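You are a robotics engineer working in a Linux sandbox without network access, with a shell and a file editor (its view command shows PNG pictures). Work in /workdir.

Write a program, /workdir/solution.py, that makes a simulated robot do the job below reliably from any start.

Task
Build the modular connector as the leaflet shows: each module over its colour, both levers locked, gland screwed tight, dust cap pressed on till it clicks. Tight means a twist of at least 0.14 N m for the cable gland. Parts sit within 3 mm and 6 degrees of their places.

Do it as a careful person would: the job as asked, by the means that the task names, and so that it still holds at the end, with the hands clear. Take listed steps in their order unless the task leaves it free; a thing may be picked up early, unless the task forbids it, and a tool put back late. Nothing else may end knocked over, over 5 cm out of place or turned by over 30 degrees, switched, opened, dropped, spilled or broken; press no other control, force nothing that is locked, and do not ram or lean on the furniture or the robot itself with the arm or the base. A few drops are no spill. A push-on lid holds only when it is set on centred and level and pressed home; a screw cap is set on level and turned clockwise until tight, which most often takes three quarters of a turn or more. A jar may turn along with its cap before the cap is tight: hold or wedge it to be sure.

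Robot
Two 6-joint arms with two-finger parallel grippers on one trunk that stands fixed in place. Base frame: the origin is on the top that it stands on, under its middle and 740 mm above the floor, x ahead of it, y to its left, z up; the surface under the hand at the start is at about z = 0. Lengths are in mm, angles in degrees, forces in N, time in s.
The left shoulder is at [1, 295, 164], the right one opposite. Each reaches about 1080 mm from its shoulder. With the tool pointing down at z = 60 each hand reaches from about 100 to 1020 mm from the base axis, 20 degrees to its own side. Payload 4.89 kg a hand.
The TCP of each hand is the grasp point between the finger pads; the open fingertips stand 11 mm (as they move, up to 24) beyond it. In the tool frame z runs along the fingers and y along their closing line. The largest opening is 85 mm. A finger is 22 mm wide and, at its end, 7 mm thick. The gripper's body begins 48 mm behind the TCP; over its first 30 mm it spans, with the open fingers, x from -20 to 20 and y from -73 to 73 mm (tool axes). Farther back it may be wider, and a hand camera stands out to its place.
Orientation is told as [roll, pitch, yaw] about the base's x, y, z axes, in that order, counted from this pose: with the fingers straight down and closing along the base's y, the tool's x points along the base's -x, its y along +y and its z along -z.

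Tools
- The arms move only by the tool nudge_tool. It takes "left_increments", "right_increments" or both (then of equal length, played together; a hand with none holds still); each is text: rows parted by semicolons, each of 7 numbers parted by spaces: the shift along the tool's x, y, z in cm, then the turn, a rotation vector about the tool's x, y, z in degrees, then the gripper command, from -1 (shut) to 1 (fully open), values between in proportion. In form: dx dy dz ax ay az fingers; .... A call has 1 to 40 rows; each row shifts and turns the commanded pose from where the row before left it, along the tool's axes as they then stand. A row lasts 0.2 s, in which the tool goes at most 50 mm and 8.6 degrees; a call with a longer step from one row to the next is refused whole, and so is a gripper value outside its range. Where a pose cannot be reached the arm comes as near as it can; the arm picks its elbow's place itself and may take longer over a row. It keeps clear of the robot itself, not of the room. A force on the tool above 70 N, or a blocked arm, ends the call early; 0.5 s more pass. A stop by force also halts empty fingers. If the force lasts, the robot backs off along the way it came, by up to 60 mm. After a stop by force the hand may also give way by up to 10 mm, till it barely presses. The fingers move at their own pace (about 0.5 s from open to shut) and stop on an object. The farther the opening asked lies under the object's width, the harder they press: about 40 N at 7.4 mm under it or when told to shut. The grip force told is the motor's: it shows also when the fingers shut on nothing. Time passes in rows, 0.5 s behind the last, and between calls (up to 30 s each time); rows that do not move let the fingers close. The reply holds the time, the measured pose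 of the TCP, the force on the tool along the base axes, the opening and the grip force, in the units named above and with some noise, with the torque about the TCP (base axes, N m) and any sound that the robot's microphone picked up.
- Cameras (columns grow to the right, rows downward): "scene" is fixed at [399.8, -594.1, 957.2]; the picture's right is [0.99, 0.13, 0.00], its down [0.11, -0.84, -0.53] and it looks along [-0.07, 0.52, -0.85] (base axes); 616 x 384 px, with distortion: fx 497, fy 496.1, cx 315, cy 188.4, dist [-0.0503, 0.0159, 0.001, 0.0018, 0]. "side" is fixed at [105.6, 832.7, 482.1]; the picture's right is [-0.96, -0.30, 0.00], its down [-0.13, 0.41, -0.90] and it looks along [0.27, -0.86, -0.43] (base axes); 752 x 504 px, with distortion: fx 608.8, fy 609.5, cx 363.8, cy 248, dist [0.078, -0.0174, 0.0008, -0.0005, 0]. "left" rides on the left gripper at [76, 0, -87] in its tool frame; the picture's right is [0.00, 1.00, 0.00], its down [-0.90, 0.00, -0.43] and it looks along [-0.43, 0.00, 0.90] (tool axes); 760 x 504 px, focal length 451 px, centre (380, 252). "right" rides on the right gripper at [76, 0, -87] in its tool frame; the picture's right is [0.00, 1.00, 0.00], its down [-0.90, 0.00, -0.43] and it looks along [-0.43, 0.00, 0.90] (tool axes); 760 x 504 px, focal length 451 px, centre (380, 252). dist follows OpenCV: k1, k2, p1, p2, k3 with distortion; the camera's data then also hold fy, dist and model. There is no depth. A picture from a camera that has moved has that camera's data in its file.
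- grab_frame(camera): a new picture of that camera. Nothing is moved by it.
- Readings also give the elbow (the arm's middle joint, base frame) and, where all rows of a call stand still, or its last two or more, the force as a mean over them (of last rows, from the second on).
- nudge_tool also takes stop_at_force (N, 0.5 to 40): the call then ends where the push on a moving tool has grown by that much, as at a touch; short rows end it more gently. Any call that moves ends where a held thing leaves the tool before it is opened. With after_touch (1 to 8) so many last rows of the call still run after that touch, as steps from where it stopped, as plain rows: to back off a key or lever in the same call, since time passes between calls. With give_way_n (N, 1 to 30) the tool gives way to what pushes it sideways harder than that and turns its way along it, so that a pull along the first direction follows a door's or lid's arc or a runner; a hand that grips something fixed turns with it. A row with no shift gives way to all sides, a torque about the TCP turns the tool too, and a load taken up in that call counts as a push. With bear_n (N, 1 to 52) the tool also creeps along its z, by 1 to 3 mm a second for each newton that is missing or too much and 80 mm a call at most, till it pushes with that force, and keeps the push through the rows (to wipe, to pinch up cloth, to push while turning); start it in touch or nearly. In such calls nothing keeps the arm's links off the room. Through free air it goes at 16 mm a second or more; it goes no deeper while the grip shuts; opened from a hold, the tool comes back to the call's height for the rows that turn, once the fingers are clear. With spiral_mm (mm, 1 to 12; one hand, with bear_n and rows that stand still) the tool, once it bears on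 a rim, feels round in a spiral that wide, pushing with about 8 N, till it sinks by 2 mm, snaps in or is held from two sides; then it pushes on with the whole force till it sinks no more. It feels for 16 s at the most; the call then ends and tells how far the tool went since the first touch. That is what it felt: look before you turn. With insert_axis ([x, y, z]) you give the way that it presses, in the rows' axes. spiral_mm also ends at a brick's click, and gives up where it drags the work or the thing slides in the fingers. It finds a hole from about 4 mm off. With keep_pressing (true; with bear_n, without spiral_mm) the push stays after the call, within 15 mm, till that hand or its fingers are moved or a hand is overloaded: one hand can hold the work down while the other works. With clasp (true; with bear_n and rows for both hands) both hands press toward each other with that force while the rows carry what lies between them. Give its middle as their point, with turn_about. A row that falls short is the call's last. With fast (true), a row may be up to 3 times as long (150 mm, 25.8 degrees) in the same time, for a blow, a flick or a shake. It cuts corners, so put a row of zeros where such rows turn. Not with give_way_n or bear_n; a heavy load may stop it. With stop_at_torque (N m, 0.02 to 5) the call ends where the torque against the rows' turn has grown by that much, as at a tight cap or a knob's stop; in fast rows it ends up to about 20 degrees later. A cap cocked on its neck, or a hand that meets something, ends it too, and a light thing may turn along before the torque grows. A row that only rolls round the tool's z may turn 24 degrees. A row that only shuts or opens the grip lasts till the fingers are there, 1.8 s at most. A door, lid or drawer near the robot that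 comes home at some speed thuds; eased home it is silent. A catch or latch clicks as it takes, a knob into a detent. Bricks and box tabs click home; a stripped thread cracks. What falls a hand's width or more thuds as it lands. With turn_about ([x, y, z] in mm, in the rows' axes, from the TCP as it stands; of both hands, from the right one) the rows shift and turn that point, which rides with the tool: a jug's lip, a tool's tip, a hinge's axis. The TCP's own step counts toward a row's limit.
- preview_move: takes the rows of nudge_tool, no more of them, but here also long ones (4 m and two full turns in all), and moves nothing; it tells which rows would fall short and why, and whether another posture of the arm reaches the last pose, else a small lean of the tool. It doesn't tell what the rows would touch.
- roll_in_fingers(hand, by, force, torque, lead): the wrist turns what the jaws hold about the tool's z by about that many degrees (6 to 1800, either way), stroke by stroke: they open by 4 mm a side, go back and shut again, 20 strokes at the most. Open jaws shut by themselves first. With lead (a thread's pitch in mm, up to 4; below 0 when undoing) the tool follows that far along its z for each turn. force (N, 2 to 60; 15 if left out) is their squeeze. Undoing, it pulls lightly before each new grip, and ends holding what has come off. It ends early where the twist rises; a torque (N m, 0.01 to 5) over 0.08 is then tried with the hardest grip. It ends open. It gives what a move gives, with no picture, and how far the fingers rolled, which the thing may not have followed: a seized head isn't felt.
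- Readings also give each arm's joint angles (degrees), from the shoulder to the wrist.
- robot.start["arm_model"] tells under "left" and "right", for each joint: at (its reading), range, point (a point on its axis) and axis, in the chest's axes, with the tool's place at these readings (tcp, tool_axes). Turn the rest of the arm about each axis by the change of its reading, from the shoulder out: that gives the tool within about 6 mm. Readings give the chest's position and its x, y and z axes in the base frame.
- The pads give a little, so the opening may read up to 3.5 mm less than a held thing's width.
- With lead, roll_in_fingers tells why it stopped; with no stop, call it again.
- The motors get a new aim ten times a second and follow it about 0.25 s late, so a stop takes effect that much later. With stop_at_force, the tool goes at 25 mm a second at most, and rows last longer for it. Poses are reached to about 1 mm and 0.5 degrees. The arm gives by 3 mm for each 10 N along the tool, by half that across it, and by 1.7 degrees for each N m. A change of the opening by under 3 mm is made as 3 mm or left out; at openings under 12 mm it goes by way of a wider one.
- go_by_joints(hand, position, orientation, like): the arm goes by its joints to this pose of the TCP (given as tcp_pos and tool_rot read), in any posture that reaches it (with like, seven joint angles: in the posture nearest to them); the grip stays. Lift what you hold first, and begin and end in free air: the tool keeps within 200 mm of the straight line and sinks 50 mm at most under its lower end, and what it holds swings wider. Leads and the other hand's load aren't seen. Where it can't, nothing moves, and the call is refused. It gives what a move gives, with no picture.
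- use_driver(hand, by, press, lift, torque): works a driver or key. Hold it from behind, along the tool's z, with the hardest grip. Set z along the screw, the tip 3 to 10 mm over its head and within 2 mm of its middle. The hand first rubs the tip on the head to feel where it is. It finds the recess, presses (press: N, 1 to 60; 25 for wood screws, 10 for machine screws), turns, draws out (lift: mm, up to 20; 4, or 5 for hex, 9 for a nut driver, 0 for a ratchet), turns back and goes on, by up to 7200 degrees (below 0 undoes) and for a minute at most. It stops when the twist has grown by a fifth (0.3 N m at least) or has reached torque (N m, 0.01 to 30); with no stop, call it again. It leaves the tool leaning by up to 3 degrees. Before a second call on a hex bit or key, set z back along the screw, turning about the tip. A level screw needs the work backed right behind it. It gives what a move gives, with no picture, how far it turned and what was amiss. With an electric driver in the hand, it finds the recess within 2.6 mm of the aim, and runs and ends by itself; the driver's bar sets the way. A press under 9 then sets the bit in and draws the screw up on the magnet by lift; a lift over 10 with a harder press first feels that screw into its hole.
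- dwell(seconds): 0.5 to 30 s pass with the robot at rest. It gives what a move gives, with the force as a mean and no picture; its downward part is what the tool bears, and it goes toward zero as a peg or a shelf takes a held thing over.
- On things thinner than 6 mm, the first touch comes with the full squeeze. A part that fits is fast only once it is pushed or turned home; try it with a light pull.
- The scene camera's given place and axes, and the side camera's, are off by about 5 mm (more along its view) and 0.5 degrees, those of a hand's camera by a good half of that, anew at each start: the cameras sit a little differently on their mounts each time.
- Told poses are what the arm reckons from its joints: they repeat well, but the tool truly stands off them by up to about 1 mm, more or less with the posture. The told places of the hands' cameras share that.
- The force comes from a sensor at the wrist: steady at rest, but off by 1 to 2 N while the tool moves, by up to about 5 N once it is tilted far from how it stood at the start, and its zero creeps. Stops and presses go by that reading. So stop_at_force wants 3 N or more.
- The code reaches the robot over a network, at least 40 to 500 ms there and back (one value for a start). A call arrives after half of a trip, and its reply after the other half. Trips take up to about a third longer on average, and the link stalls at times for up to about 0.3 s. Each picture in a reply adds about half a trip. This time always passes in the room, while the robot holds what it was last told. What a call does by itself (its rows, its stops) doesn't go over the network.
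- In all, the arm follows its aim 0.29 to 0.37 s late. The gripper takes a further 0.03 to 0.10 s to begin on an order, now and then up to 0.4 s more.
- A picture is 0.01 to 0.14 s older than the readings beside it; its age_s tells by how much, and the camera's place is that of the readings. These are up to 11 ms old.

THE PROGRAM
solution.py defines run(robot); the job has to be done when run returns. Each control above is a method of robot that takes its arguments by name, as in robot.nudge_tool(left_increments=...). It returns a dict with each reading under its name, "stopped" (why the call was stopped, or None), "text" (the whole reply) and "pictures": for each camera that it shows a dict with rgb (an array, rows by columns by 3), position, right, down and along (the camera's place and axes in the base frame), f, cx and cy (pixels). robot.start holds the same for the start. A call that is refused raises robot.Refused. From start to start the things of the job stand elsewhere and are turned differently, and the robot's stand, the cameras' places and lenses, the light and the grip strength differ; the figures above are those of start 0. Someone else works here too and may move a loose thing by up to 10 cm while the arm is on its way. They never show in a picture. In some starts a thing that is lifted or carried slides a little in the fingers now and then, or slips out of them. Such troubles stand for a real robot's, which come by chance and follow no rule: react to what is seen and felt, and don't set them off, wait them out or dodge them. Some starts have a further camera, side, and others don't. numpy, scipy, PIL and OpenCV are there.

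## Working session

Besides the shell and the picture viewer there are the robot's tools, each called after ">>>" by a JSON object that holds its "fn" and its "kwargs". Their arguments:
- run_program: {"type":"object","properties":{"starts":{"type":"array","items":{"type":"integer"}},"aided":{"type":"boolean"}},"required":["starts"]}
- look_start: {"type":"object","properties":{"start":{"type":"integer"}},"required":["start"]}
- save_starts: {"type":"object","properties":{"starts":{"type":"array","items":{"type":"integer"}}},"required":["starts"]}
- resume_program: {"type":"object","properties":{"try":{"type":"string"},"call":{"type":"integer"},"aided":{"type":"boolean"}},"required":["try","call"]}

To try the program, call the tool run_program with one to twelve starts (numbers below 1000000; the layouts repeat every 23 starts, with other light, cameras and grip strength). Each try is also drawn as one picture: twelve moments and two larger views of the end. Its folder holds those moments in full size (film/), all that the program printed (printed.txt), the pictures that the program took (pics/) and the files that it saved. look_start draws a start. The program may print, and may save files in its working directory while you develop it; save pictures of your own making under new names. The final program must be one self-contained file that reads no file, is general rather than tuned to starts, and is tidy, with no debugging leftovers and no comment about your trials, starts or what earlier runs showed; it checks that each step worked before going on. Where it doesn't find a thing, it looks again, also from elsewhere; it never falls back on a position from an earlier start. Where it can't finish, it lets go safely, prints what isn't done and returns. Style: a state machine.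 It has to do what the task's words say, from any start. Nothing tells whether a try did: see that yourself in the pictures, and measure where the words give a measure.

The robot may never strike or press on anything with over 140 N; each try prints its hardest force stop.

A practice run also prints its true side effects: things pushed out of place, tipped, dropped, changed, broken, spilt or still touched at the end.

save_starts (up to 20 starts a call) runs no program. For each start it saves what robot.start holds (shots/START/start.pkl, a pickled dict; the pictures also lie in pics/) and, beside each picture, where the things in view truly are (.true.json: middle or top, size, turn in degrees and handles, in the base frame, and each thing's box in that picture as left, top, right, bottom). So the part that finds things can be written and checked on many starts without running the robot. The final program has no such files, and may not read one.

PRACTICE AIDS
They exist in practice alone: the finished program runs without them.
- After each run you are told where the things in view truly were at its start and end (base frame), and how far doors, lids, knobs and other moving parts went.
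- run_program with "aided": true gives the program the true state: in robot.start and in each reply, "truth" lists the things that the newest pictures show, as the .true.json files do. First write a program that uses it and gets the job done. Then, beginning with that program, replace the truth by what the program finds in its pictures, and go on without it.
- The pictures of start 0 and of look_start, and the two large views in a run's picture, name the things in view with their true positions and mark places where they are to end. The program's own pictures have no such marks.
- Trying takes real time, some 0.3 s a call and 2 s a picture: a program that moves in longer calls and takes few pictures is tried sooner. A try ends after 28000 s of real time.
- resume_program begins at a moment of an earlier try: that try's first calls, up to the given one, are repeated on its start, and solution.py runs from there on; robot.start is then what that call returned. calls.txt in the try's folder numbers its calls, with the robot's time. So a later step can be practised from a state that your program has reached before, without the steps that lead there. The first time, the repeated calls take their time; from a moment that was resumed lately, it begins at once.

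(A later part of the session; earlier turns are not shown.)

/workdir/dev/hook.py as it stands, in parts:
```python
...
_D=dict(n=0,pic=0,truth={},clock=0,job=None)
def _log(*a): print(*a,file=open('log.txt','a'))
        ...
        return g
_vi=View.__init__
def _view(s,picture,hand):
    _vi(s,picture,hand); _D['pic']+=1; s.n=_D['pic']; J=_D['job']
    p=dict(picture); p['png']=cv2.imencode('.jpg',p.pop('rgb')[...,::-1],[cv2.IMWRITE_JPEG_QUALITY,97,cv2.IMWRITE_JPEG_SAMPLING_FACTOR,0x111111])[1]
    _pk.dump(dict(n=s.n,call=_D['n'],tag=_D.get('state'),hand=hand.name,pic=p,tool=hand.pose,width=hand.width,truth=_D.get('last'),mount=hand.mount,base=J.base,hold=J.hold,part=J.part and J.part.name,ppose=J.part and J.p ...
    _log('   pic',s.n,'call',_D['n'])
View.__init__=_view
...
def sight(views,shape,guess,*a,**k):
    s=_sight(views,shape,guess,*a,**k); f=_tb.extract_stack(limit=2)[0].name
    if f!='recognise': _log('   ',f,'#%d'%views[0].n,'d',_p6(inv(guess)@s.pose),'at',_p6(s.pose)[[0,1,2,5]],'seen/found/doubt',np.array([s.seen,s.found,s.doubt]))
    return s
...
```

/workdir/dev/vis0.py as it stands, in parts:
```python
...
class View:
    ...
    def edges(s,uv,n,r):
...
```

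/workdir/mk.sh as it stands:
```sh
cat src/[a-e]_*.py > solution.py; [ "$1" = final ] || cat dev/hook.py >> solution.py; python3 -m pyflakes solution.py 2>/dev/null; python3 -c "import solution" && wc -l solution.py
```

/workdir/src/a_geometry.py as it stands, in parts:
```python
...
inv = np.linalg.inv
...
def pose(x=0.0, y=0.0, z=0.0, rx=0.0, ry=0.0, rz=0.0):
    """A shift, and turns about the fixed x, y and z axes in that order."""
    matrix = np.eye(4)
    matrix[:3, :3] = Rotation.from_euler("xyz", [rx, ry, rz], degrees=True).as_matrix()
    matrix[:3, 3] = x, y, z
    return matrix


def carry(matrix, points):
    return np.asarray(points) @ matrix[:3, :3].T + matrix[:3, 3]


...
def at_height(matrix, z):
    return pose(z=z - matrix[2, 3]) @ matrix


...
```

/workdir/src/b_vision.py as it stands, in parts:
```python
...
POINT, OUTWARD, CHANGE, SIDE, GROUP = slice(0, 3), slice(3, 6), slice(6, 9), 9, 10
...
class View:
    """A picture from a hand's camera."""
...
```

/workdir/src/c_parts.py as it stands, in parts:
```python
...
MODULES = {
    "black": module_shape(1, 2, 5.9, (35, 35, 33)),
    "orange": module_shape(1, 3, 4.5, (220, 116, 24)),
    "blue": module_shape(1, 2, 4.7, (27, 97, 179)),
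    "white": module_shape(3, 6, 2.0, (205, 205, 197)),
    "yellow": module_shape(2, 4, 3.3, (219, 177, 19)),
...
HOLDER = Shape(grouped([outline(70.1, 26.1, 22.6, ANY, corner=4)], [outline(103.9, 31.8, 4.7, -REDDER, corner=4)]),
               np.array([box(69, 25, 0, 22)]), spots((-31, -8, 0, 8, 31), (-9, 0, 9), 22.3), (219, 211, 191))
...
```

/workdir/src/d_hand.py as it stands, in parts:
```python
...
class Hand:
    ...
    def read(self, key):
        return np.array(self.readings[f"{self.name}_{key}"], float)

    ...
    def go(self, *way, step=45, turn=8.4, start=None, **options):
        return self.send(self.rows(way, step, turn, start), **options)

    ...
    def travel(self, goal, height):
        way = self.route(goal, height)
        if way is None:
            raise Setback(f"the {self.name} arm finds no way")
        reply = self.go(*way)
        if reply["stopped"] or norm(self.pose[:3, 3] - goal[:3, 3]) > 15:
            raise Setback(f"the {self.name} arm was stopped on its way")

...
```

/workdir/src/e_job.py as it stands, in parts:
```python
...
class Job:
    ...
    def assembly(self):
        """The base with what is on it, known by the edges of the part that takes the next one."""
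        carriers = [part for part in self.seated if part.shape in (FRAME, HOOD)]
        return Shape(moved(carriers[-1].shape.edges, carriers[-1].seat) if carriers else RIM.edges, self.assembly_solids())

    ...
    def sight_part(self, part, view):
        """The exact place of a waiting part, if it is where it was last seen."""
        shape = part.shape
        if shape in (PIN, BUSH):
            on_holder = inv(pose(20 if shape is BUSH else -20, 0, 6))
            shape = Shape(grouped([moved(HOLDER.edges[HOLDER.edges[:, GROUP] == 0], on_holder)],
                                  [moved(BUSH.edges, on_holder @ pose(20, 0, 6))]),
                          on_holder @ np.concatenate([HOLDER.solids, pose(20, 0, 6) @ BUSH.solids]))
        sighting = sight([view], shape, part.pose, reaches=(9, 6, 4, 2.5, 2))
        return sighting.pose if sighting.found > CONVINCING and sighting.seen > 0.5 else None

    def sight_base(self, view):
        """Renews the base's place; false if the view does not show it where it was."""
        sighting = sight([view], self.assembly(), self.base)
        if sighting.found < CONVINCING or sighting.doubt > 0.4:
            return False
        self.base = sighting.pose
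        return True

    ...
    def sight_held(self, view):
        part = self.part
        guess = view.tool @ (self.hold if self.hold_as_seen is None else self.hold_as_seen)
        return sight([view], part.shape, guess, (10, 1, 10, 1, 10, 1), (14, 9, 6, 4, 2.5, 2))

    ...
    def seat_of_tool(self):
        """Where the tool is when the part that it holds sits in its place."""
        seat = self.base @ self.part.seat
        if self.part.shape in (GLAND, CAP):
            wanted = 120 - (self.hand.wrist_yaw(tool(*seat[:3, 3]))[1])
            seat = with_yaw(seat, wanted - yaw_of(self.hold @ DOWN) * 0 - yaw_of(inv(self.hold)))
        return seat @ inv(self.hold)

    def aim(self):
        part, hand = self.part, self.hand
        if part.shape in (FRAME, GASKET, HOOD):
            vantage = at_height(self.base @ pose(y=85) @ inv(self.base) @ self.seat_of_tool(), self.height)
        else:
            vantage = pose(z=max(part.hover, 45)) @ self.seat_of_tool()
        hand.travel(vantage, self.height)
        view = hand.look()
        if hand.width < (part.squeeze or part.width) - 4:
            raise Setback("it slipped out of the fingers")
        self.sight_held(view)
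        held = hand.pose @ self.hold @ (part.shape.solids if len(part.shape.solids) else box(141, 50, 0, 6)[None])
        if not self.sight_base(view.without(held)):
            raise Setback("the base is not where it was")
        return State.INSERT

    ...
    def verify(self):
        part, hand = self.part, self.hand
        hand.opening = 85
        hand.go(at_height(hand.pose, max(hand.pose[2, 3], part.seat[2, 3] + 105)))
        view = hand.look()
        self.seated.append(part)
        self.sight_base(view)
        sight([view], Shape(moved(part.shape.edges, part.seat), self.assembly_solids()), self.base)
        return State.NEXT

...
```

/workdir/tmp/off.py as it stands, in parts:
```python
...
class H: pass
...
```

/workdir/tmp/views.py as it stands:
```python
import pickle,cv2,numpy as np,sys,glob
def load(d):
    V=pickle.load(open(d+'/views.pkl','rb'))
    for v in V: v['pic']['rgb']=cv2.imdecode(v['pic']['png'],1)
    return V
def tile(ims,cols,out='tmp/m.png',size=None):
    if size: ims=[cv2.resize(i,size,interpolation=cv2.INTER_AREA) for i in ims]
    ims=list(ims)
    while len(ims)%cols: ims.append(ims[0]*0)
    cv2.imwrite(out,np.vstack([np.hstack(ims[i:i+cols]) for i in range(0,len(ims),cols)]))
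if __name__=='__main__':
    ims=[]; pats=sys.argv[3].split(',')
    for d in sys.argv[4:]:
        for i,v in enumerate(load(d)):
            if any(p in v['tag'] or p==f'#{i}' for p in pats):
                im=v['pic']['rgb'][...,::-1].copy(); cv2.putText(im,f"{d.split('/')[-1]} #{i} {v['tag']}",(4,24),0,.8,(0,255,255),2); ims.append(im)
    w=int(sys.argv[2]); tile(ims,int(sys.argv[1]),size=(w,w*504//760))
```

```bash
cd /workdir && ls runs/024_start24; sed -n '/STATE find_parts/,$p' runs/024_start24/log.txt | cut -c1-200
```

```text
calls.txt
film
film.png
log.txt
pics
printed.txt
solution.py
v.pkl
STATE find_parts: call 54 t 52.5
    find [(0.95, [229.0, 261.0, 75.0]), (0.48, [228.0, 261.0, 75.0])]
    find [(0.92, [376.0, -80.0, 90.0]), (0.57, [375.0, -91.0, 90.0])]
    find [(0.86, [408.0, -172.0, 118.0]), (0.38, [224.0, 230.0, 75.0])]
    find [(0.97, [164.0, -134.0, 73.0]), (0.42, [401.0, -251.0, 99.0])]
    find [(0.98, [370.0, -346.0, 82.0]), (0.41, [358.0, -343.0, 78.0])]
    find [(0.97, [237.0, -258.0, 79.0]), (0.82, [243.0, -259.0, 79.0])]
    find [(0.97, [401.0, -250.0, 99.0]), (0.62, [393.0, -252.0, 99.0])]
    find [(0.98, [273.0, -194.0, 118.0]), (0.26, [283.0, -190.0, 119.0])]
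    find [(0.92, [333.0, 107.0, 0.0]), (0.53, [329.0, 106.0, 0.0])]
    find [(0.96, [392.0, 249.0, 76.0]), (0.45, [393.0, 253.0, 76.0])]
    find [(1.0, [228.0, 380.0, 0.0]), (0.19, [553.0, -73.0, 0.0])]
    find [(0.91, [428.0, -46.0, -0.0]), (0.84, [428.0, -46.0, -0.0])]
STATE next: call 54 t 52.5
STATE locate:module frame call 54 t 52.5
STATE grasp:module frame call 55 t 52.5
     . 57 69.3 r [230.5,261.1,149.4] [0.0,0.0,74.9] [-0.5,-0.5,-0.5] T 0.02 w 56.0 0.0   
   pic 14 call 58
    sight_part #14 d [ 0.06 -0.03 -0.   -0.   -0.   -0.05] at [ 228.55  260.81   -0.   -104.81] seen/found/doubt [1.   0.98 0.05]
     . 59 70.8 r [228.3,260.5,77.9] [0.0,0.0,75.3] [0.4,0.2,-0.4] T 0.03 w 56.0 0.1   
   pic 15 call 60
    sight_part #15 d [ 0.1  -0.03  0.    0.    0.   -0.08] at [ 228.49  260.72   -0.   -104.88] seen/found/doubt [1.   0.81 0.04]
     . 61 72.1 r [228.5,261.0,70.5] [0.0,0.0,75.1] [-0.5,0.1,0.1] T 0.04 w 56.0 0.1   
     . 62 74.2 r [228.3,261.2,38.1] [0.0,0.0,75.1] [-0.6,0.5,-0.1] T 0.01 w 56.0 0.0 {'stop_at_force': 8}  
     . 63 76.2 r [228.2,261.1,38.0] [0.0,0.0,75.1] [-0.8,0.0,1.2] T -0.04 w 41.2 35.2   
   pic 16 call 64
    sight_held #16 d [ 0.12  0.02  0.04  0.03 -0.04  0.03] at [ 228.11  260.69    0.04 -104.87] seen/found/doubt [0.96 0.69 0.15]
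     . 65 78.1 r [228.3,261.0,150.4] [0.0,0.0,75.1] [0.1,-0.2,-2.1] T 0.0 w 41.2 35.0   
STATE aim:module frame call 65 t 78.1
     . 67 80.9 r [336.7,-50.1,149.2] [0.0,0.1,104.1] [-0.9,-0.1,-1.1] T -0.02 w 41.2 34.8   
   pic 17 call 68
    sight_held #17 d [-0.05  0.   -0.07  0.03  0.09  0.01] at [336.82 -50.51 111.16 -75.86] seen/found/doubt [0.96 0.76 0.15]
    sight_base #17 d [-0.02  0.11  0.    0.    0.   -0.01] at [254.24 -71.34   0.   -75.9 ] seen/found/doubt [0.92 1.   0.1 ]
STATE insert:module frame call 68 t 80.9
     . 69 83.3 r [254.6,-70.7,82.3] [0.0,0.0,104.1] [-0.8,0.2,-0.7] T 0.03 w 41.2 35.1   
     . 70 84.5 r [254.3,-71.0,81.5] [0.1,-0.1,104.0] [0.5,-0.1,-0.7] T 0.01 w 41.2 34.7   
     . 71 86.8 r [254.1,-71.1,62.1] [0.0,-0.1,104.0] [0.2,-0.4,0.6] T 0.03 w 41.2 34.9 {'stop_at_force': 5} STOP stopped in row 8 (right hand): the force 
STATE release:module frame call 71 t 86.8
     . 72 88.2 r [254.1,-71.1,62.1] [0.0,-0.1,104.0] [0.0,-0.1,0.8] T 0.03 w 55.5 0.1   
     . 73 89.6 r [254.1,-71.6,107.0] [0.0,-0.1,104.0] [-1.0,-0.7,-0.1] T -0.04 w 55.5 0.1   
STATE verify:module frame call 73 t 89.6
     . 74 90.6 r [254.2,-71.3,128.9] [0.0,-0.1,104.0] [-0.9,-0.4,-0.6] T -0.01 w 85.2 0.0   
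   pic 18 call 75
    sight_base #18 d [ 0.22  0.28  0.    0.   -0.   -0.11] at [254.56 -71.48   0.   -76.01] seen/found/doubt [1.   0.97 0.04]
    verify #18 d [ 0. -0.  0.  0. -0.  0.] at [254.56 -71.48   0.   -76.01] seen/found/doubt [1.   0.97 0.04]
STATE next:module frame call 75 t 90.6
STATE locate:guide pin call 75 t 90.6
STATE grasp:guide pin call 76 t 90.6
     . 78 92.6 r [376.6,-60.3,150.4] [0.0,0.0,90.0] [-0.2,-0.6,0.0] T 0.01 w 27.6 0.0   
   pic 19 call 79
    sight_part #19 d [-0.69  0.06 -0.   -0.    0.   -1.09] at [376.42 -59.79   6.   -91.2 ] seen/found/doubt [1.   0.87 0.21]
     . 80 94.1 r [375.7,-60.0,86.7] [0.2,0.1,89.0] [-0.2,-0.1,0.0] T 0.04 w 27.6 0.0   
   pic 20 call 81
    sight_part #20 d [ 0.06 -0.99 -0.    0.   -0.    0.98] at [375.42 -59.83   6.   -90.22] seen/found/doubt [1.   0.89 0.11]
     . 82 95.4 r [375.8,-60.0,79.6] [0.1,-0.2,89.7] [0.3,-0.6,0.7] T 0.01 w 27.6 0.1   
     . 83 97.5 r [375.6,-59.8,47.8] [0.1,-0.2,89.7] [0.1,0.3,1.3] T 0.01 w 27.6 0.0 {'stop_at_force': 8}  
     . 84 98.9 r [375.6,-59.8,47.7] [-0.2,-0.1,89.7] [-0.3,0.5,1.3] T 0.02 w 10.8 35.0   
   pic 21 call 85
    sight_held #21 d [  0.27  -0.    -4.6   -0.   -12.36  -0.  ] at [375.67 -60.1    1.4  -90.22] seen/found/doubt [0.83 0.37 4.46]
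     . 86 100.8 r [375.9,-59.7,150.2] [-0.3,-0.1,89.7] [-0.5,0.0,-0.7] T -0.01 w 10.8 35.3   
STATE aim:guide pin call 86 t 100.8
     . 88 102.8 r [240.3,-13.6,119.8] [0.1,-0.2,103.7] [-0.7,0.5,0.1] T 0.02 w 10.8 34.8   
   pic 22 call 89
    sight_held #22 d [-5.81 -0.03  1.17  0.09 11.73 -0.02] at [238.74  -8.1   73.42 -76.24] seen/found/doubt [0.79 1.   5.32]
    sight_base #22 d [-0.07 -0.44  0.    0.    0.   -0.01] at [254.12 -71.52   0.   -76.02] seen/found/doubt [0.69 0.76 0.05]
STATE insert:guide pin call 89 t 102.8
     . 90 104.4 r [239.6,-14.4,101.4] [-0.4,0.1,104.0] [0.0,0.4,-0.3] T 0.02 w 10.8 35.0   
     . 91 105.6 r [240.1,-13.5,102.5] [-0.4,0.0,103.7] [-0.3,0.4,0.1] T 0.0 w 10.8 34.6   
     . 92 106.8 r [239.5,-14.4,101.5] [-0.1,-0.5,103.8] [-0.8,0.2,0.2] T -0.02 w 10.8 34.7   
     . 93 107.9 r [239.8,-13.9,101.1] [0.0,-0.2,104.0] [-0.4,-0.9,-0.2] T 0.0 w 10.8 34.2   
     . 94 110.9 r [239.7,-13.8,74.4] [0.0,-0.2,104.0] [0.4,0.6,1.1] T 0.03 w 10.8 35.0 {'stop_at_force': 5} STOP stopped in row 11 (right hand): the forc 
STATE release:guide pin call 94 t 110.9
     . 95 112.3 r [239.7,-13.8,74.4] [0.0,-0.2,104.0] [0.4,0.4,0.3] T 0.03 w 27.6 0.1   
     . 96 113.7 r [239.6,-13.7,119.0] [0.0,-0.2,104.0] [-0.6,0.4,-0.3] T 0.0 w 27.6 0.0   
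STATE verify:guide pin call 96 t 113.7
     . 97 115.3 r [239.8,-13.8,138.4] [0.0,-0.2,104.0] [-0.3,0.4,-0.9] T -0.01 w 85.2 0.1   
   pic 23 call 98
    sight_base #23 d [-0.04  0.09  0.   -0.    0.    0.03] at [254.2  -71.46   0.   -75.99] seen/found/doubt [0.61 0.95 0.05]
    verify #23 d [-1.24  0.09 -0.   -0.   -0.   -0.09] at [253.98 -70.24   0.   -76.08] seen/found/doubt [0.83 0.83 7.19]
STATE next:guide pin call 98 t 115.3
STATE locate:guide bush call 98 t 115.3
STATE grasp:guide bush call 99 t 115.3
     . 101 117.6 r [376.6,-100.0,150.1] [-0.1,-0.2,89.8] [-0.5,0.2,-0.4] T 0.01 w 27.2 0.1   
   pic 24 call 102
    sight_part #24 d [-0.49 -0.63  0.   -0.    0.    1.25] at [375.64 -99.99   6.   -88.87] seen/found/doubt [1.   0.95 0.1 ]
     . 103 119.1 r [375.3,-99.8,87.9] [0.1,0.3,91.4] [-0.1,-0.1,0.5] T 0.01 w 27.2 0.2   
   pic 25 call 104
    sight_part #25 d [-0.3   0.02 -0.   -0.   -0.   -3.11] at [375.65 -99.68   6.   -91.97] seen/found/doubt [1.   0.71 0.08]
     . 105 120.3 r [375.2,-100.0,78.3] [-0.3,-0.1,88.1] [0.1,-0.1,1.0] T 0.0 w 27.2 0.0   
     . 106 122.4 r [375.6,-100.3,48.1] [-0.3,-0.1,88.1] [-0.5,-0.4,0.7] T 0.02 w 27.2 0.1 {'stop_at_force': 8}  
     . 107 123.7 r [375.6,-100.4,48.2] [-0.3,-0.1,88.1] [-0.8,-0.3,0.7] T 0.03 w 10.8 35.0   
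   pic 26 call 108
    sight_held #26 d [ 0.76 -0.03  0.52  0.11 -0.45  0.  ] at [ 375.67 -100.44    6.52  -91.97] seen/found/doubt [1.   1.   4.14]
     . 109 125.6 r [375.5,-100.3,152.5] [-0.3,-0.1,88.1] [-0.6,-0.4,0.1] T -0.01 w 10.8 34.6   
STATE aim:guide bush call 109 t 125.6
     . 111 127.5 r [268.6,-129.5,120.9] [-0.2,0.0,104.1] [0.3,0.2,-0.2] T 0.03 w 10.8 34.5   
   pic 27 call 112
    sight_held #27 d [  2.85  -0.17 -13.68   0.07 -21.15   0.03] at [ 269.2  -132.54   65.58  -75.94] seen/found/doubt [1.   0.2  4.67]
    sight_base #27 d [-0.27  0.36 -0.    0.   -0.    0.09] at [254.48 -71.12   0.   -75.9 ] seen/found/doubt [0.33 0.79 0.44]
SETBACK aim:guide bush Setback('the base is not where it was')
STATE recover:guide bush call 112 t 127.5
   pic 28 call 113
STATE give_up:guide bush call 113 t 127.5
END 127.5 113 28
```

```bash
cd /workdir && cat >> tmp/off.py <<'E'
import pickle
def recs(d):
    d=glob.glob(f'/workdir/runs/*{d}*')[-1] if not d.startswith('/') else d
    f=open(d+'/v.pkl','rb'); out={}
    while True:
        try: r=pickle.load(f)
        except EOFError: return out
        out[r['n']]=r
def mkview(r):
    h=H(); h.mount=r['mount']; h.pose=r['tool']; h.width=r['width']; h.calibrated=True; h.name=r['hand']
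    v=View({**r['pic'],'rgb':cv2.imdecode(r['pic']['png'],1)[...,::-1]},h); v.r=r; v.truth={t['name']:t for t in r['truth'] or []}; return v
def label(im,t): cv2.putText(im,t,(4,20),0,.65,(0,255,255),2); return im
E
cat > tmp/sv.py <<'E'
# usage: sv.py cols width run:n,n-m,tag ...
exec(open('/workdir/tmp/off.py').read())
ims=[]
for a in sys.argv[3:]:
    d,sel=a.split(':',1); R=recs(d)
    for s in sel.split(','):
        if s[0].isdigit(): ns=range(int(s.split('-')[0]),int(s.split('-')[-1])+1)
        else: ns=[n for n,r in R.items() if s in r['tag']]
        ims+=[label(cv2.imdecode(R[n]['pic']['png'],1),f"{d} #{n} {R[n]['tag']}") for n in ns if n in R]
w=int(sys.argv[2]); tile(ims,int(sys.argv[1]),size=(w,w*504//760))
E
python3 tmp/sv.py 3 660 024_start24:16-27
```

```text
(no output)
```

View /workdir/tmp/m.png

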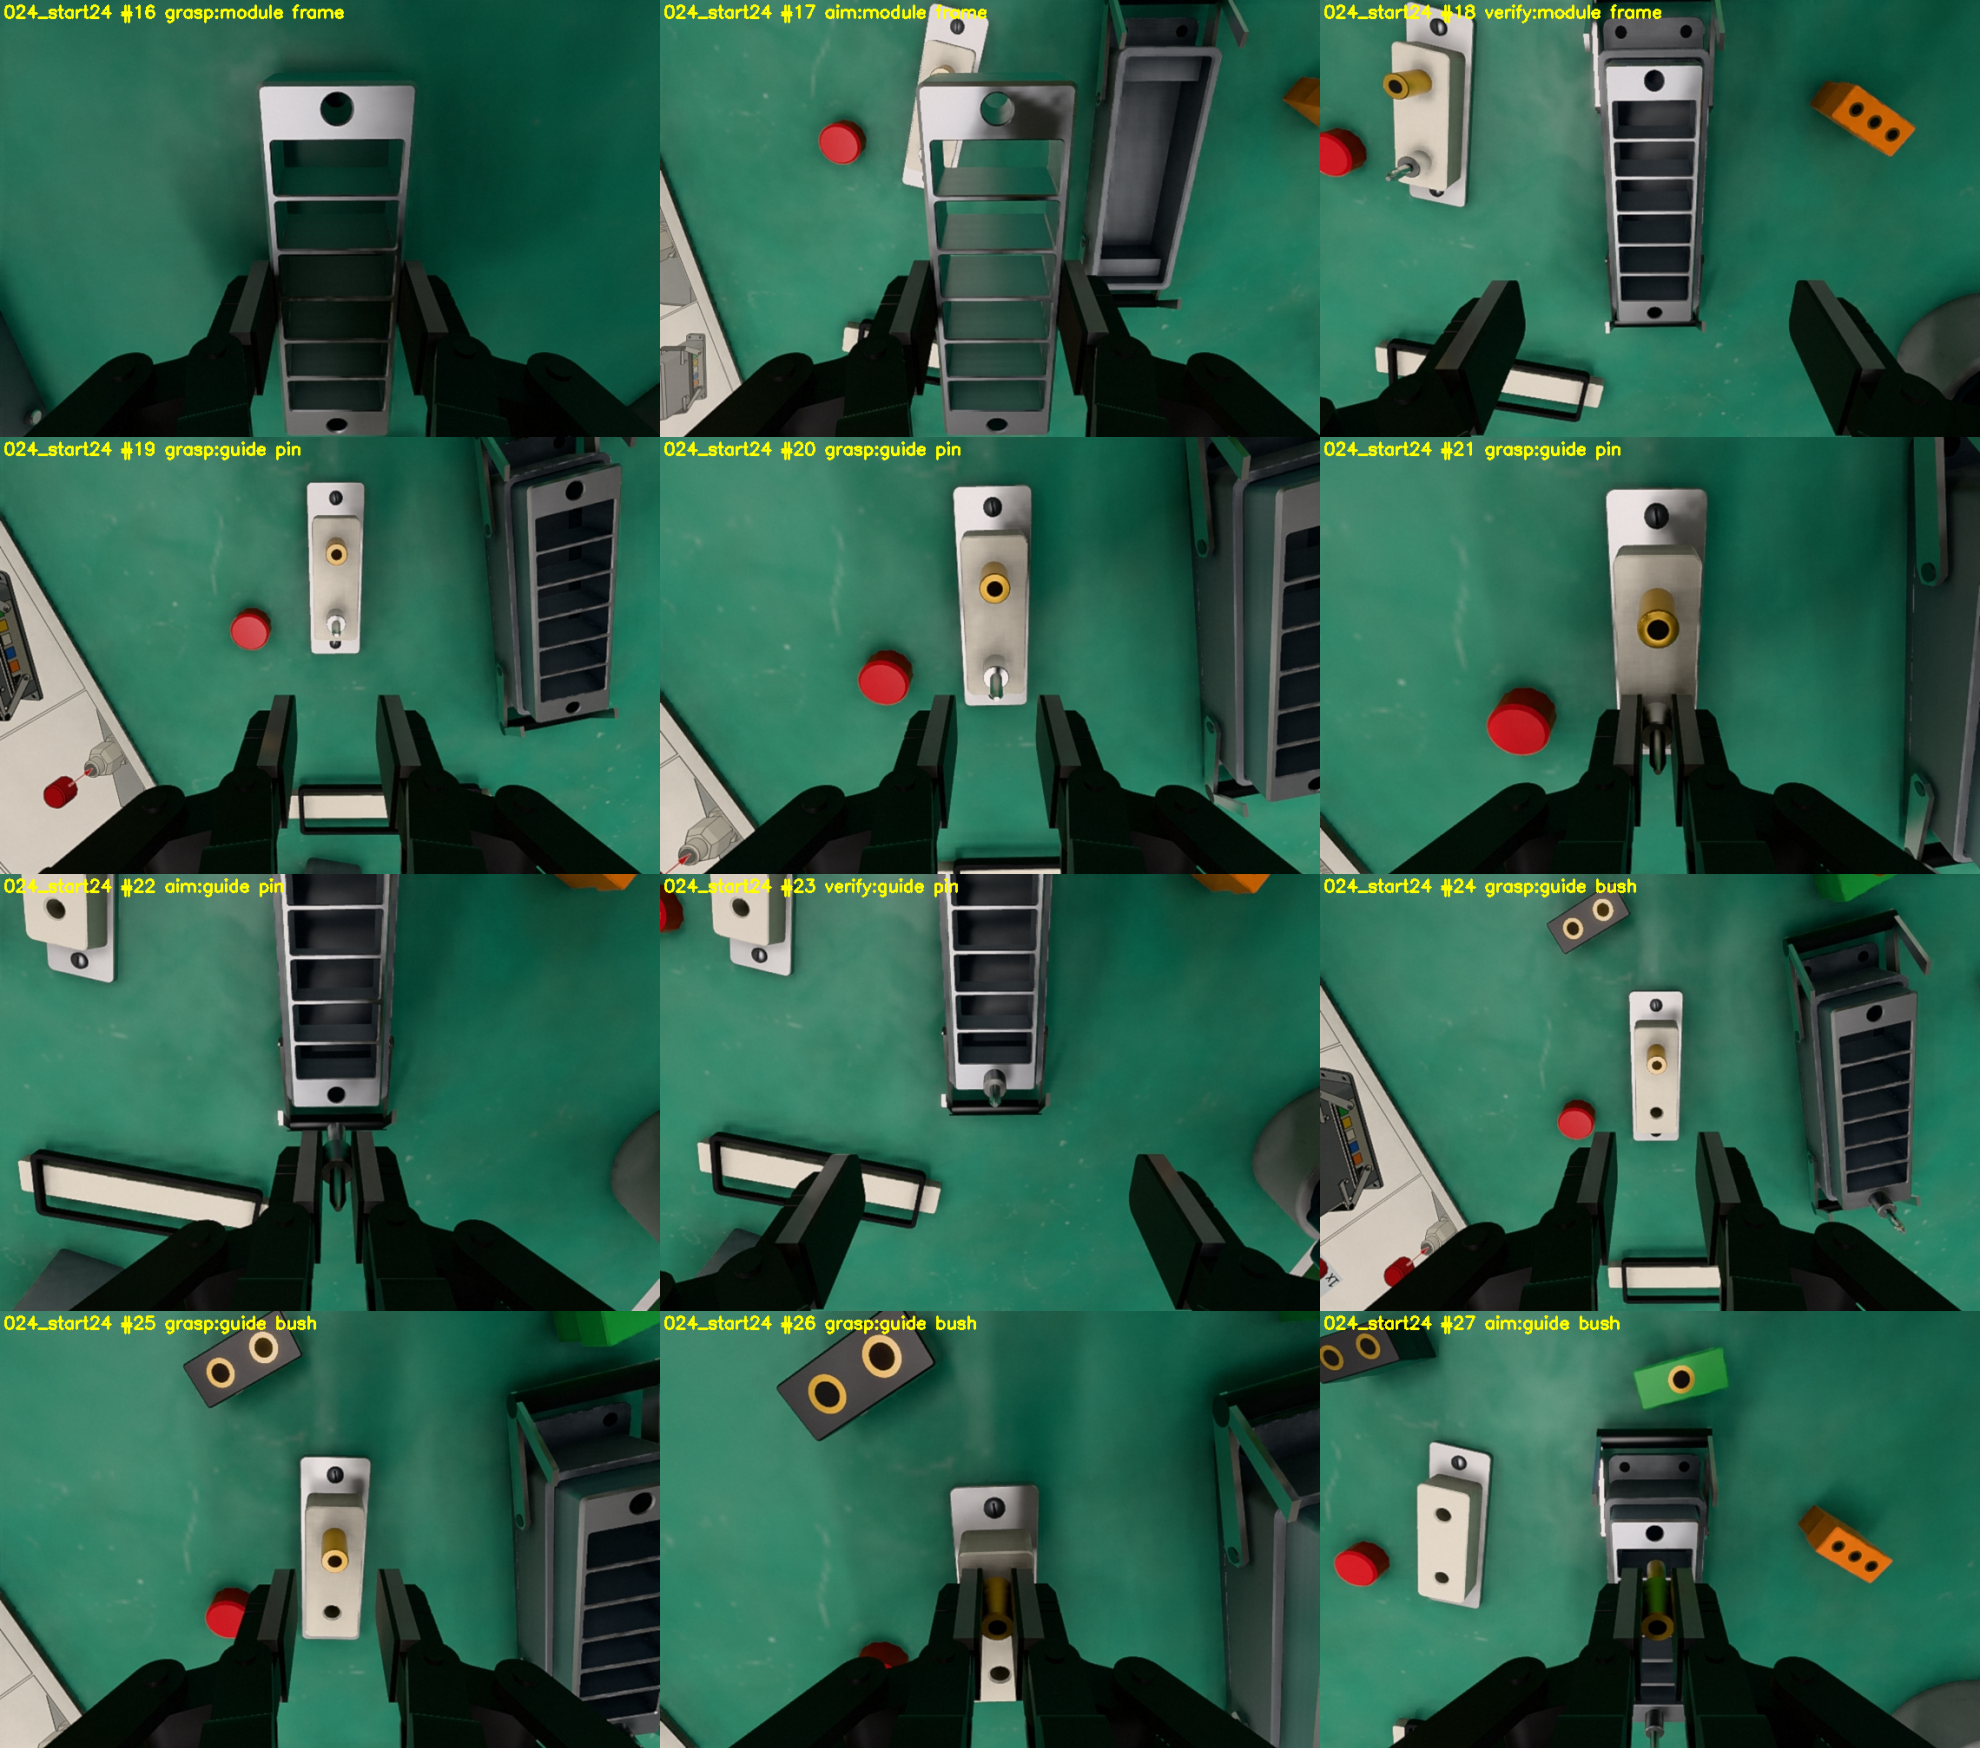

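```bash
cd /workdir && python3 - <<'E'
s=open('src/e_job.py').read()
s=s.replace("HOLDER.edges[HOLDER.edges[:, GROUP] == 0]","HOLDER.edges[HOLDER.edges[:, GROUP] == 1]")
s=s.replace("""        return sight([view], part.shape, guess, (10, 1, 10, 1, 10, 1), (14, 9, 6, 4, 2.5, 2))""",
"""        slack = (5, 1, 5, 1, 5, 1) if part.shape.period else (5, 1, 0.5, 0, 0, 0)
        return sight([view], part.shape, guess, slack, (5, 3, 2))""")
s=s.replace("""            vantage = pose(z=max(part.hover, 45)) @ self.seat_of_tool()
        hand.travel(vantage, self.height)""","""            vantage = pose(z=60) @ self.seat_of_tool() @ pose(x=-30)
        hand.travel(vantage, self.height)""")
s=s.replace("sighting = sight([view], self.assembly(), self.base)\n","sighting = sight([view], self.assembly(), self.base, (10, 10, 0, 0, 0, 1))\n")
s=s.replace("hand.go(at_height(hand.pose, max(hand.pose[2, 3], part.seat[2, 3] + 105)))","hand.go(at_height(hand.pose, max(140, part.seat[2, 3] + 105)) @ pose(x=-15))")
open('src/e_job.py','w').write(s)
s=open('dev/hook.py').read()
s=s.replace("    _log('   pic',s.n,'call',_D['n'])","""    t=[t for t in _D.get('last') or [] if J.part and t['name']==_NM.get(J.part.name,J.part.name)]
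    _log('   pic',s.n,'call',_D['n'],*(('truth',t[0]['centre'],t[0]['yaw'],'tilt',t[0]['tilt'],'in tool',carry(inv(hand.pose),t[0]['centre']).round(1)) if t else ()))""")
s=s.replace("_vi=View","_NM={'gasket':'profile gasket','hood':'connector hood',**{c+' module':n+' module' for n,c in zip('power pin air signal control earth'.split(),MODULES)}}\n_vi=View")
open('dev/hook.py','w').write(s)
E
sh mk.sh
```

```text
1146 solution.py
```

>>> {"fn": "run_program", "kwargs": {"starts": [24,27,29], "aided": true}}

```text
start 24: the program ran to its end; ended at 378 s after 321 calls; force stops 0; side effects: mc gasket is still touched; picture: runs/025_start24/film.png
truly, at the start (base frame, mm): base housing middle [254.0, -72.0, 17.0], turned -76.0 degrees; module frame middle [228.0, 260.0, 13.0], turned -105.0 degrees; guide pin middle [375.0, -60.0, 29.0], turned -90.0 degrees; guide bush middle [375.0, -100.0, 25.0], turned -90.0 degrees; power module middle [408.0, -172.0, 18.0], turned -62.0 degrees; pin module middle [164.0, -135.0, 18.0], turned -107.0 degrees; air module middle [370.0, -346.0, 18.0], turned -98.0 degrees; signal module middle [237.0, -258.0, 18.0], turned -100.0 degrees; control module middle [401.0, -250.0, 18.0], turned -81.0 degrees; earth module middle [273.0, -195.0, 18.0], turned -61.0 degrees; profile gasket middle [333.0, 107.0, 11.0], turned 0.0 degrees; connector hood middle [391.0, 249.0, 29.0], turned -104.0 degrees; cable gland middle [227.0, 380.0, 23.0], turned -121.0 degrees; dust cap middle [428.0, -47.0, 7.0], turned -63.0 degrees; parts carton middle [695.0, -420.0, 75.0], turned -92.0 degrees; leaflet middle [633.0, 17.0, 133.0], turned -76.0 degrees
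truly, at the end (base frame, mm): base housing middle [254.0, -72.0, 17.0], turned -76.0 degrees; module frame middle [255.0, -72.0, 37.0], turned -76.0 degrees; guide pin middle [240.0, -14.0, 55.0], turned -76.0 degrees; guide bush middle [269.0, -129.0, 51.0], turned -75.0 degrees; power module middle [244.0, -30.0, 47.0], turned -75.0 degrees; pin module middle [248.0, -47.0, 47.0], turned -75.0 degrees; air module middle [252.0, -64.0, 47.0], turned -76.0 degrees; signal module middle [256.0, -80.0, 47.0], turned -76.0 degrees; control module middle [261.0, -97.0, 47.0], turned -75.0 degrees; earth module middle [265.0, -115.0, 47.0], turned -75.0 degrees; profile gasket middle [336.0, -51.0, 138.0], turned -75.0 degrees; connector hood middle [391.0, 249.0, 29.0], turned -104.0 degrees; cable gland middle [227.0, 380.0, 23.0], turned -121.0 degrees; dust cap middle [428.0, -47.0, 7.0], turned -63.0 degrees; right locking lever middle [275.0, -155.0, 16.0], turned to -0.0 degrees (shut 0.0, open 52.0); left locking lever middle [233.0, 11.0, 16.0], turned to -0.0 degrees (shut 0.0, open 52.0)
truly, parts that move: right locking lever turns from 0 (shut) to 52 (open) degrees: -0 at the start, -0 to -0 on the way, -0 at the end; left locking lever turns from 0 (shut) to 52 (open) degrees: -0 at the start, -0 to -0 on the way, -0 at the end
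Not done: gasket the base is not where it was

start 27: the program ran to its end; ended at 126 s after 106 calls; force stops 0; side effects: mc frame is still touched; picture: runs/025_start27/film.png
truly, at the start (base frame, mm): base housing middle [248.0, -97.0, 17.0], turned -115.0 degrees; module frame middle [170.0, 220.0, 13.0], turned -91.0 degrees; guide pin middle [375.0, -60.0, 29.0], turned -90.0 degrees; guide bush middle [375.0, -100.0, 25.0], turned -90.0 degrees; power module middle [433.0, -137.0, 18.0], turned -60.0 degrees; pin module middle [377.0, -158.0, 18.0], turned -90.0 degrees; air module middle [380.0, -219.0, 18.0], turned -77.0 degrees; signal module middle [316.0, -302.0, 18.0], turned -105.0 degrees; control module middle [437.0, -183.0, 18.0], turned -86.0 degrees; earth module middle [235.0, -295.0, 18.0], turned -116.0 degrees; profile gasket middle [233.0, 44.0, 11.0], turned 7.0 degrees; connector hood middle [399.0, 284.0, 29.0], turned -64.0 degrees; cable gland middle [299.0, 396.0, 23.0], turned -56.0 degrees; dust cap middle [350.0, 42.0, 7.0], turned -107.0 degrees; parts carton middle [695.0, -420.0, 75.0], turned -92.0 degrees; leaflet middle [650.0, -29.0, 133.0], turned -106.0 degrees
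truly, at the end (base frame, mm): base housing middle [249.0, -96.0, 17.0], turned -116.0 degrees; module frame middle [249.0, -96.0, 54.0], turned -116.0 degrees; guide pin middle [375.0, -60.0, 29.0], turned -90.0 degrees; guide bush middle [375.0, -100.0, 25.0], turned -90.0 degrees; power module middle [433.0, -137.0, 18.0], turned -60.0 degrees; pin module middle [377.0, -158.0, 18.0], turned -90.0 degrees; air module middle [380.0, -219.0, 18.0], turned -77.0 degrees; signal module middle [316.0, -302.0, 18.0], turned -105.0 degrees; control module middle [437.0, -183.0, 18.0], turned -86.0 degrees; earth module middle [235.0, -295.0, 18.0], turned -116.0 degrees; profile gasket middle [233.0, 44.0, 11.0], turned 7.0 degrees; connector hood middle [399.0, 284.0, 29.0], turned -64.0 degrees; cable gland middle [299.0, 396.0, 23.0], turned -56.0 degrees; dust cap middle [350.0, 42.0, 7.0], turned -107.0 degrees; left locking lever middle [286.0, -19.0, 16.0], turned to -0.0 degrees (shut 0.0, open 52.0); right locking lever middle [212.0, -173.0, 16.0], turned to -0.0 degrees (shut 0.0, open 52.0)
truly, parts that move: right locking lever turns from 0 (shut) to 52 (open) degrees: -0 at the start, -0 to -0 on the way, -0 at the end; left locking lever turns from 0 (shut) to 52 (open) degrees: -0 at the start, -0 to -0 on the way, -0 at the end
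Not done: module frame it does not go in

start 29: the program ran to its end; ended at 505 s after 359 calls; force stops 0; side effects: mc green is still touched; picture: runs/025_start29/film.png
truly, at the start (base frame, mm): base housing middle [235.0, -98.0, 17.0], turned -81.0 degrees; module frame middle [247.0, 265.0, 13.0], turned -88.0 degrees; guide pin middle [375.0, -60.0, 29.0], turned -90.0 degrees; guide bush middle [375.0, -100.0, 25.0], turned -90.0 degrees; power module middle [317.0, -167.0, 18.0], turned -115.0 degrees; pin module middle [317.0, -221.0, 18.0], turned -96.0 degrees; air module middle [358.0, -357.0, 18.0], turned -121.0 degrees; signal module middle [339.0, -299.0, 18.0], turned -60.0 degrees; control module middle [446.0, -243.0, 18.0], turned -68.0 degrees; earth module middle [393.0, -163.0, 18.0], turned -90.0 degrees; profile gasket middle [165.0, 55.0, 11.0], turned 22.0 degrees; connector hood middle [440.0, 273.0, 29.0], turned -124.0 degrees; cable gland middle [260.0, 405.0, 23.0], turned -103.0 degrees; dust cap middle [294.0, 68.0, 7.0], turned -129.0 degrees; parts carton middle [695.0, -420.0, 75.0], turned -92.0 degrees; leaflet middle [664.0, -23.0, 133.0], turned -94.0 degrees
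truly, at the end (base frame, mm): base housing middle [235.0, -100.0, 17.0], turned -80.0 degrees; module frame middle [235.0, -99.0, 37.0], turned -80.0 degrees; guide pin middle [225.0, -41.0, 55.0], turned -81.0 degrees; guide bush middle [244.0, -158.0, 51.0], turned -80.0 degrees; power module middle [228.0, -57.0, 47.0], turned -80.0 degrees; pin module middle [231.0, -74.0, 47.0], turned -80.0 degrees; air module middle [233.0, -91.0, 47.0], turned -80.0 degrees; signal module middle [236.0, -108.0, 47.0], turned -80.0 degrees; control module middle [239.0, -126.0, 47.0], turned -80.0 degrees; earth module middle [242.0, -142.0, 92.0], turned -80.0 degrees; profile gasket middle [165.0, 55.0, 11.0], turned 22.0 degrees; connector hood middle [440.0, 273.0, 29.0], turned -124.0 degrees; cable gland middle [260.0, 405.0, 23.0], turned -103.0 degrees; dust cap middle [294.0, 68.0, 7.0], turned -129.0 degrees; right locking lever middle [249.0, -184.0, 16.0], turned to -0.0 degrees (shut 0.0, open 52.0); left locking lever middle [221.0, -15.0, 16.0], turned to -0.0 degrees (shut 0.0, open 52.0)
truly, parts that move: right locking lever turns from 0 (shut) to 52 (open) degrees: -0 at the start, -0 to -0 on the way, -0 at the end; left locking lever turns from 0 (shut) to 52 (open) degrees: -0 at the start, -0 to -0 on the way, -0 at the end
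Not done: green module it does not go in
```

```bash
cd /workdir && sed -i 's/ \+$//' runs/025_*/log.txt; grep -E "calibrate" runs/025_*/log.txt; sed -n '/STATE grasp:module frame/,$p' runs/025_start27/log.txt | cut -c1-150 | sed 's/seen.found.doubt//' | head -60
```

```text
runs/025_start24/log.txt:    calibrate 6 [-0.72  0.19 -2.82  0.26 -0.47  0.09] [1.   0.96]
runs/025_start24/log.txt:    calibrate 6 [ 1.06  2.55  6.76  0.07  0.11 -0.25] [0.84 0.85]
runs/025_start27/log.txt:    calibrate 6 [-1.57  0.02 -1.34  0.02 -0.23  0.34] [1.   0.95]
runs/025_start29/log.txt:    calibrate 6 [-0.23  1.42  0.07  0.24  0.04 -0.2 ] [1.   0.85]
runs/025_start29/log.txt:    calibrate 6 [-0.22 -0.17  3.21  0.1   0.29  0.09] [0.84 0.83]
STATE grasp:module frame call 55 t 51.1
     . 57 68.8 r [171.3,219.6,150.4] [0.1,-0.2,88.6] [0.8,0.2,-0.2] T -0.02 w 56.0 0.0
   pic 14 call 58 truth [170.0, 220.0, 13.0] -91.0 tilt 0 in tool [  0.1   1.1 137.4]
    sight_part #14 d [-0.58 -1.3   0.    0.    0.    0.03] at [170.73 220.     0.   -91.41]  [1.   1.   0.05]
     . 59 70.3 r [171.5,220.2,78.5] [-0.1,0.2,88.6] [0.7,0.2,0.0] T -0.01 w 56.0 0.0
   pic 15 call 60 truth [170.0, 220.0, 13.0] -91.0 tilt 0 in tool [ 0.   1.6 65.5]
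    sight_part #15 d [-0.19 -0.08  0.   -0.    0.    0.07] at [170.66 220.19   0.   -91.34]  [1.   0.83 0.05]
     . 61 71.6 r [170.3,219.8,69.4] [0.0,-0.1,88.7] [1.0,-0.5,-0.3] T -0.01 w 56.0 0.0
     . 62 73.6 r [170.5,220.1,38.2] [0.0,-0.1,88.7] [0.3,-0.8,0.2] T 0.0 w 56.0 0.1 {'stop_at_force': 8}
     . 63 74.9 r [170.6,220.1,38.2] [0.0,-0.2,88.7] [0.8,-1.5,1.2] T 0.0 w 41.2 30.8
   pic 16 call 64 truth [170.0, 220.0, 13.0] -91.0 tilt 0 in tool [ 0.2  0.6 25.2]
    sight_held #16 d [ 0.36  0.1   0.79  0.18  0.08 -0.1 ] at [170.7  219.83   0.79 -91.4 ]  [0.94 0.71 0.19]
     . 65 76.8 r [170.6,220.2,150.3] [0.0,-0.1,88.7] [1.1,-0.2,-2.1] T -0.03 w 41.2 31.0
STATE aim:module frame call 65 t 76.8
     . 67 79.8 r [324.1,-134.9,150.7] [0.0,-0.3,64.1] [0.0,0.3,-1.3] T -0.01 w 40.8 30.8
   pic 17 call 68 truth [324.0, -134.0, 123.0] -116.0 tilt 0 in tool [-0.6  0.5 27.7]
    sight_held #17 d [-0.15 -0.1  -2.79 -0.02 -0.05 -0.18] at [ 324.09 -134.94  110.5  -116.18]  [1.   0.8  0.13]
    sight_base #17 d [-0.42 -0.01 -0.   -0.   -0.   -0.04] at [ 248.29  -97.34   -0.   -115.75]  [0.92 1.   0.1 ]
STATE insert:module frame call 68 t 79.8
     . 69 82.0 r [248.1,-97.1,82.1] [0.1,0.0,64.6] [1.4,0.4,-1.9] T 0.0 w 40.8 30.6
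     . 70 83.2 r [248.7,-98.0,82.1] [0.0,-0.1,64.2] [1.1,-0.2,-1.8] T -0.01 w 40.8 30.6
     . 71 84.3 r [248.3,-97.1,82.5] [0.0,-0.3,64.2] [1.3,-0.1,-1.2] T -0.01 w 40.8 30.8
     . 72 85.4 r [248.0,-97.2,81.9] [-0.2,0.0,64.2] [1.0,-0.7,-1.7] T -0.01 w 40.8 30.5
     . 73 87.7 r [248.5,-96.8,64.4] [-0.2,0.0,64.2] [-1.6,-1.0,4.8] T -0.05 w 40.8 30.4 {'stop_at_force': 5} STOP stopped in row 8 (right hand): the f
     . 74 88.8 r [247.9,-97.4,82.2] [-0.2,0.0,64.1] [0.8,0.0,-2.3] T -0.03 w 40.8 30.4
STATE aim:module frame call 74 t 88.8
     . 76 90.6 r [325.3,-134.9,150.0] [0.1,-0.7,64.2] [1.1,0.0,-1.9] T -0.01 w 40.8 31.3
   pic 18 call 77 truth [325.0, -135.0, 122.0] -116.0 tilt 1 in tool [ 0.6  0.2 28. ]
    sight_held #18 d [-0.2  -0.14 -2.77 -0.13  0.07 -0.19] at [ 325.33 -134.6   109.82 -116.08]  [1.   0.81 0.12]
    sight_base #18 d [-0.47 -0.17  0.    0.    0.   -0.1 ] at [ 248.34  -96.84   -0.   -115.86]  [0.98 0.9  0.09]
STATE insert:module frame call 77 t 90.6
     . 78 92.9 r [247.2,-97.2,82.6] [-0.1,0.1,64.2] [0.8,-0.8,-0.8] T 0.01 w 40.8 30.8
     . 79 94.0 r [249.2,-96.5,81.8] [0.0,-0.2,64.2] [0.1,-0.3,-1.4] T -0.01 w 40.8 30.8
     . 80 95.2 r [248.3,-96.7,82.2] [0.0,-0.3,64.0] [0.9,-0.2,-2.3] T -0.02 w 40.8 30.7
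     . 81 96.3 r [248.1,-96.7,82.0] [0.1,-0.4,64.3] [1.7,0.2,-0.6] T 0.0 w 40.8 31.0
     . 82 97.5 r [248.0,-97.0,82.4] [-0.2,-0.2,64.2] [1.0,-0.4,-1.0] T 0.0 w 40.8 30.8
     . 83 99.7 r [248.4,-96.8,64.6] [-0.2,-0.2,64.3] [0.7,-0.4,0.0] T -0.01 w 40.8 30.6 {'stop_at_force': 5} STOP stopped in row 8 (right hand): the f
     . 84 100.8 r [248.0,-97.3,82.2] [-0.2,-0.2,64.2] [0.8,0.0,-2.5] T -0.02 w 40.8 30.2
STATE aim:module frame call 84 t 100.8
     . 86 102.7 r [325.6,-134.0,149.6] [0.1,-0.1,64.3] [0.9,-0.1,-2.3] T -0.01 w 40.8 31.2
   pic 19 call 87 truth [325.0, -134.0, 122.0] -116.0 tilt 0 in tool [ 0.3  0.5 27.6]
    sight_held #19 d [-0.2  -0.12 -2.8  -0.11 -0.06 -0.24] at [ 325.47 -134.09  109.39 -116.03]  [1.   0.76 0.15]
    sight_base #19 d [-0.1  -0.01 -0.   -0.   -0.    0.08] at [ 248.37  -96.75   -0.   -115.78]  [0.92 0.97 0.11]
STATE insert:module frame call 87 t 102.7
     . 88 104.9 r [248.0,-96.0,82.3] [0.1,-0.2,64.3] [-0.1,-0.4,-1.9] T -0.01 w 40.8 30.8
     . 89 106.1 r [248.4,-97.4,81.7] [0.1,-0.2,64.0] [0.5,-0.6,-1.0] T 0.0 w 40.8 30.6
     . 90 107.2 r [248.2,-97.0,82.2] [-0.2,-0.4,64.1] [1.5,0.1,-1.5] T -0.02 w 40.8 31.0
     . 91 108.3 r [248.9,-97.0,82.4] [-0.1,-0.3,64.2] [1.0,0.1,-1.2] T -0.01 w 40.8 30.2
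     . 92 109.5 r [248.7,-96.7,82.4] [0.1,0.0,64.4] [0.6,0.7,-2.1] T -0.02 w 40.8 30.8
     . 93 110.6 r [248.1,-97.1,82.3] [-0.2,-0.4,64.1] [0.3,-0.3,-2.3] T -0.01 w 40.8 30.9
     . 94 112.8 r [248.2,-96.4,65.0] [-0.2,-0.2,64.1] [0.7,0.4,-1.0] T 0.0 w 40.8 30.5 {'stop_at_force': 5} STOP stopped in row 8 (right hand): the fo
     . 95 113.9 r [248.1,-96.7,82.4] [-0.2,-0.2,64.1] [0.8,-0.8,-1.8] T -0.03 w 40.8 30.5
STATE aim:module frame call 95 t 113.9
     . 97 115.7 r [325.2,-134.3,150.2] [0.3,-0.2,64.1] [1.2,-0.2,-1.8] T -0.02 w 40.8 30.4
   pic 20 call 98 truth [325.0, -134.0, 123.0] -116.0 tilt 1 in tool [-0.1  0.2 27.2]
    sight_held #20 d [-0.17 -0.16 -2.69 -0.19  0.01 -0.26] at [ 324.93 -134.27  110.1  -116.26]  [1.   0.8  0.13]
    sight_base #20 d [-0.79  0.49 -0.   -0.   -0.   -0.29] at [ 249.16  -96.25   -0.   -116.07]  [0.91 1.   0.11]
STATE insert:module frame call 98 t 115.7
     . 99 118.0 r [248.8,-95.7,81.8] [0.1,-0.2,64.1] [0.7,1.0,-1.0] T -0.01 w 40.8 31.1
     . 100 119.1 r [248.6,-96.9,82.2] [-0.3,-0.5,63.9] [0.3,-0.8,-1.3] T -0.01 w 40.8 30.9
```

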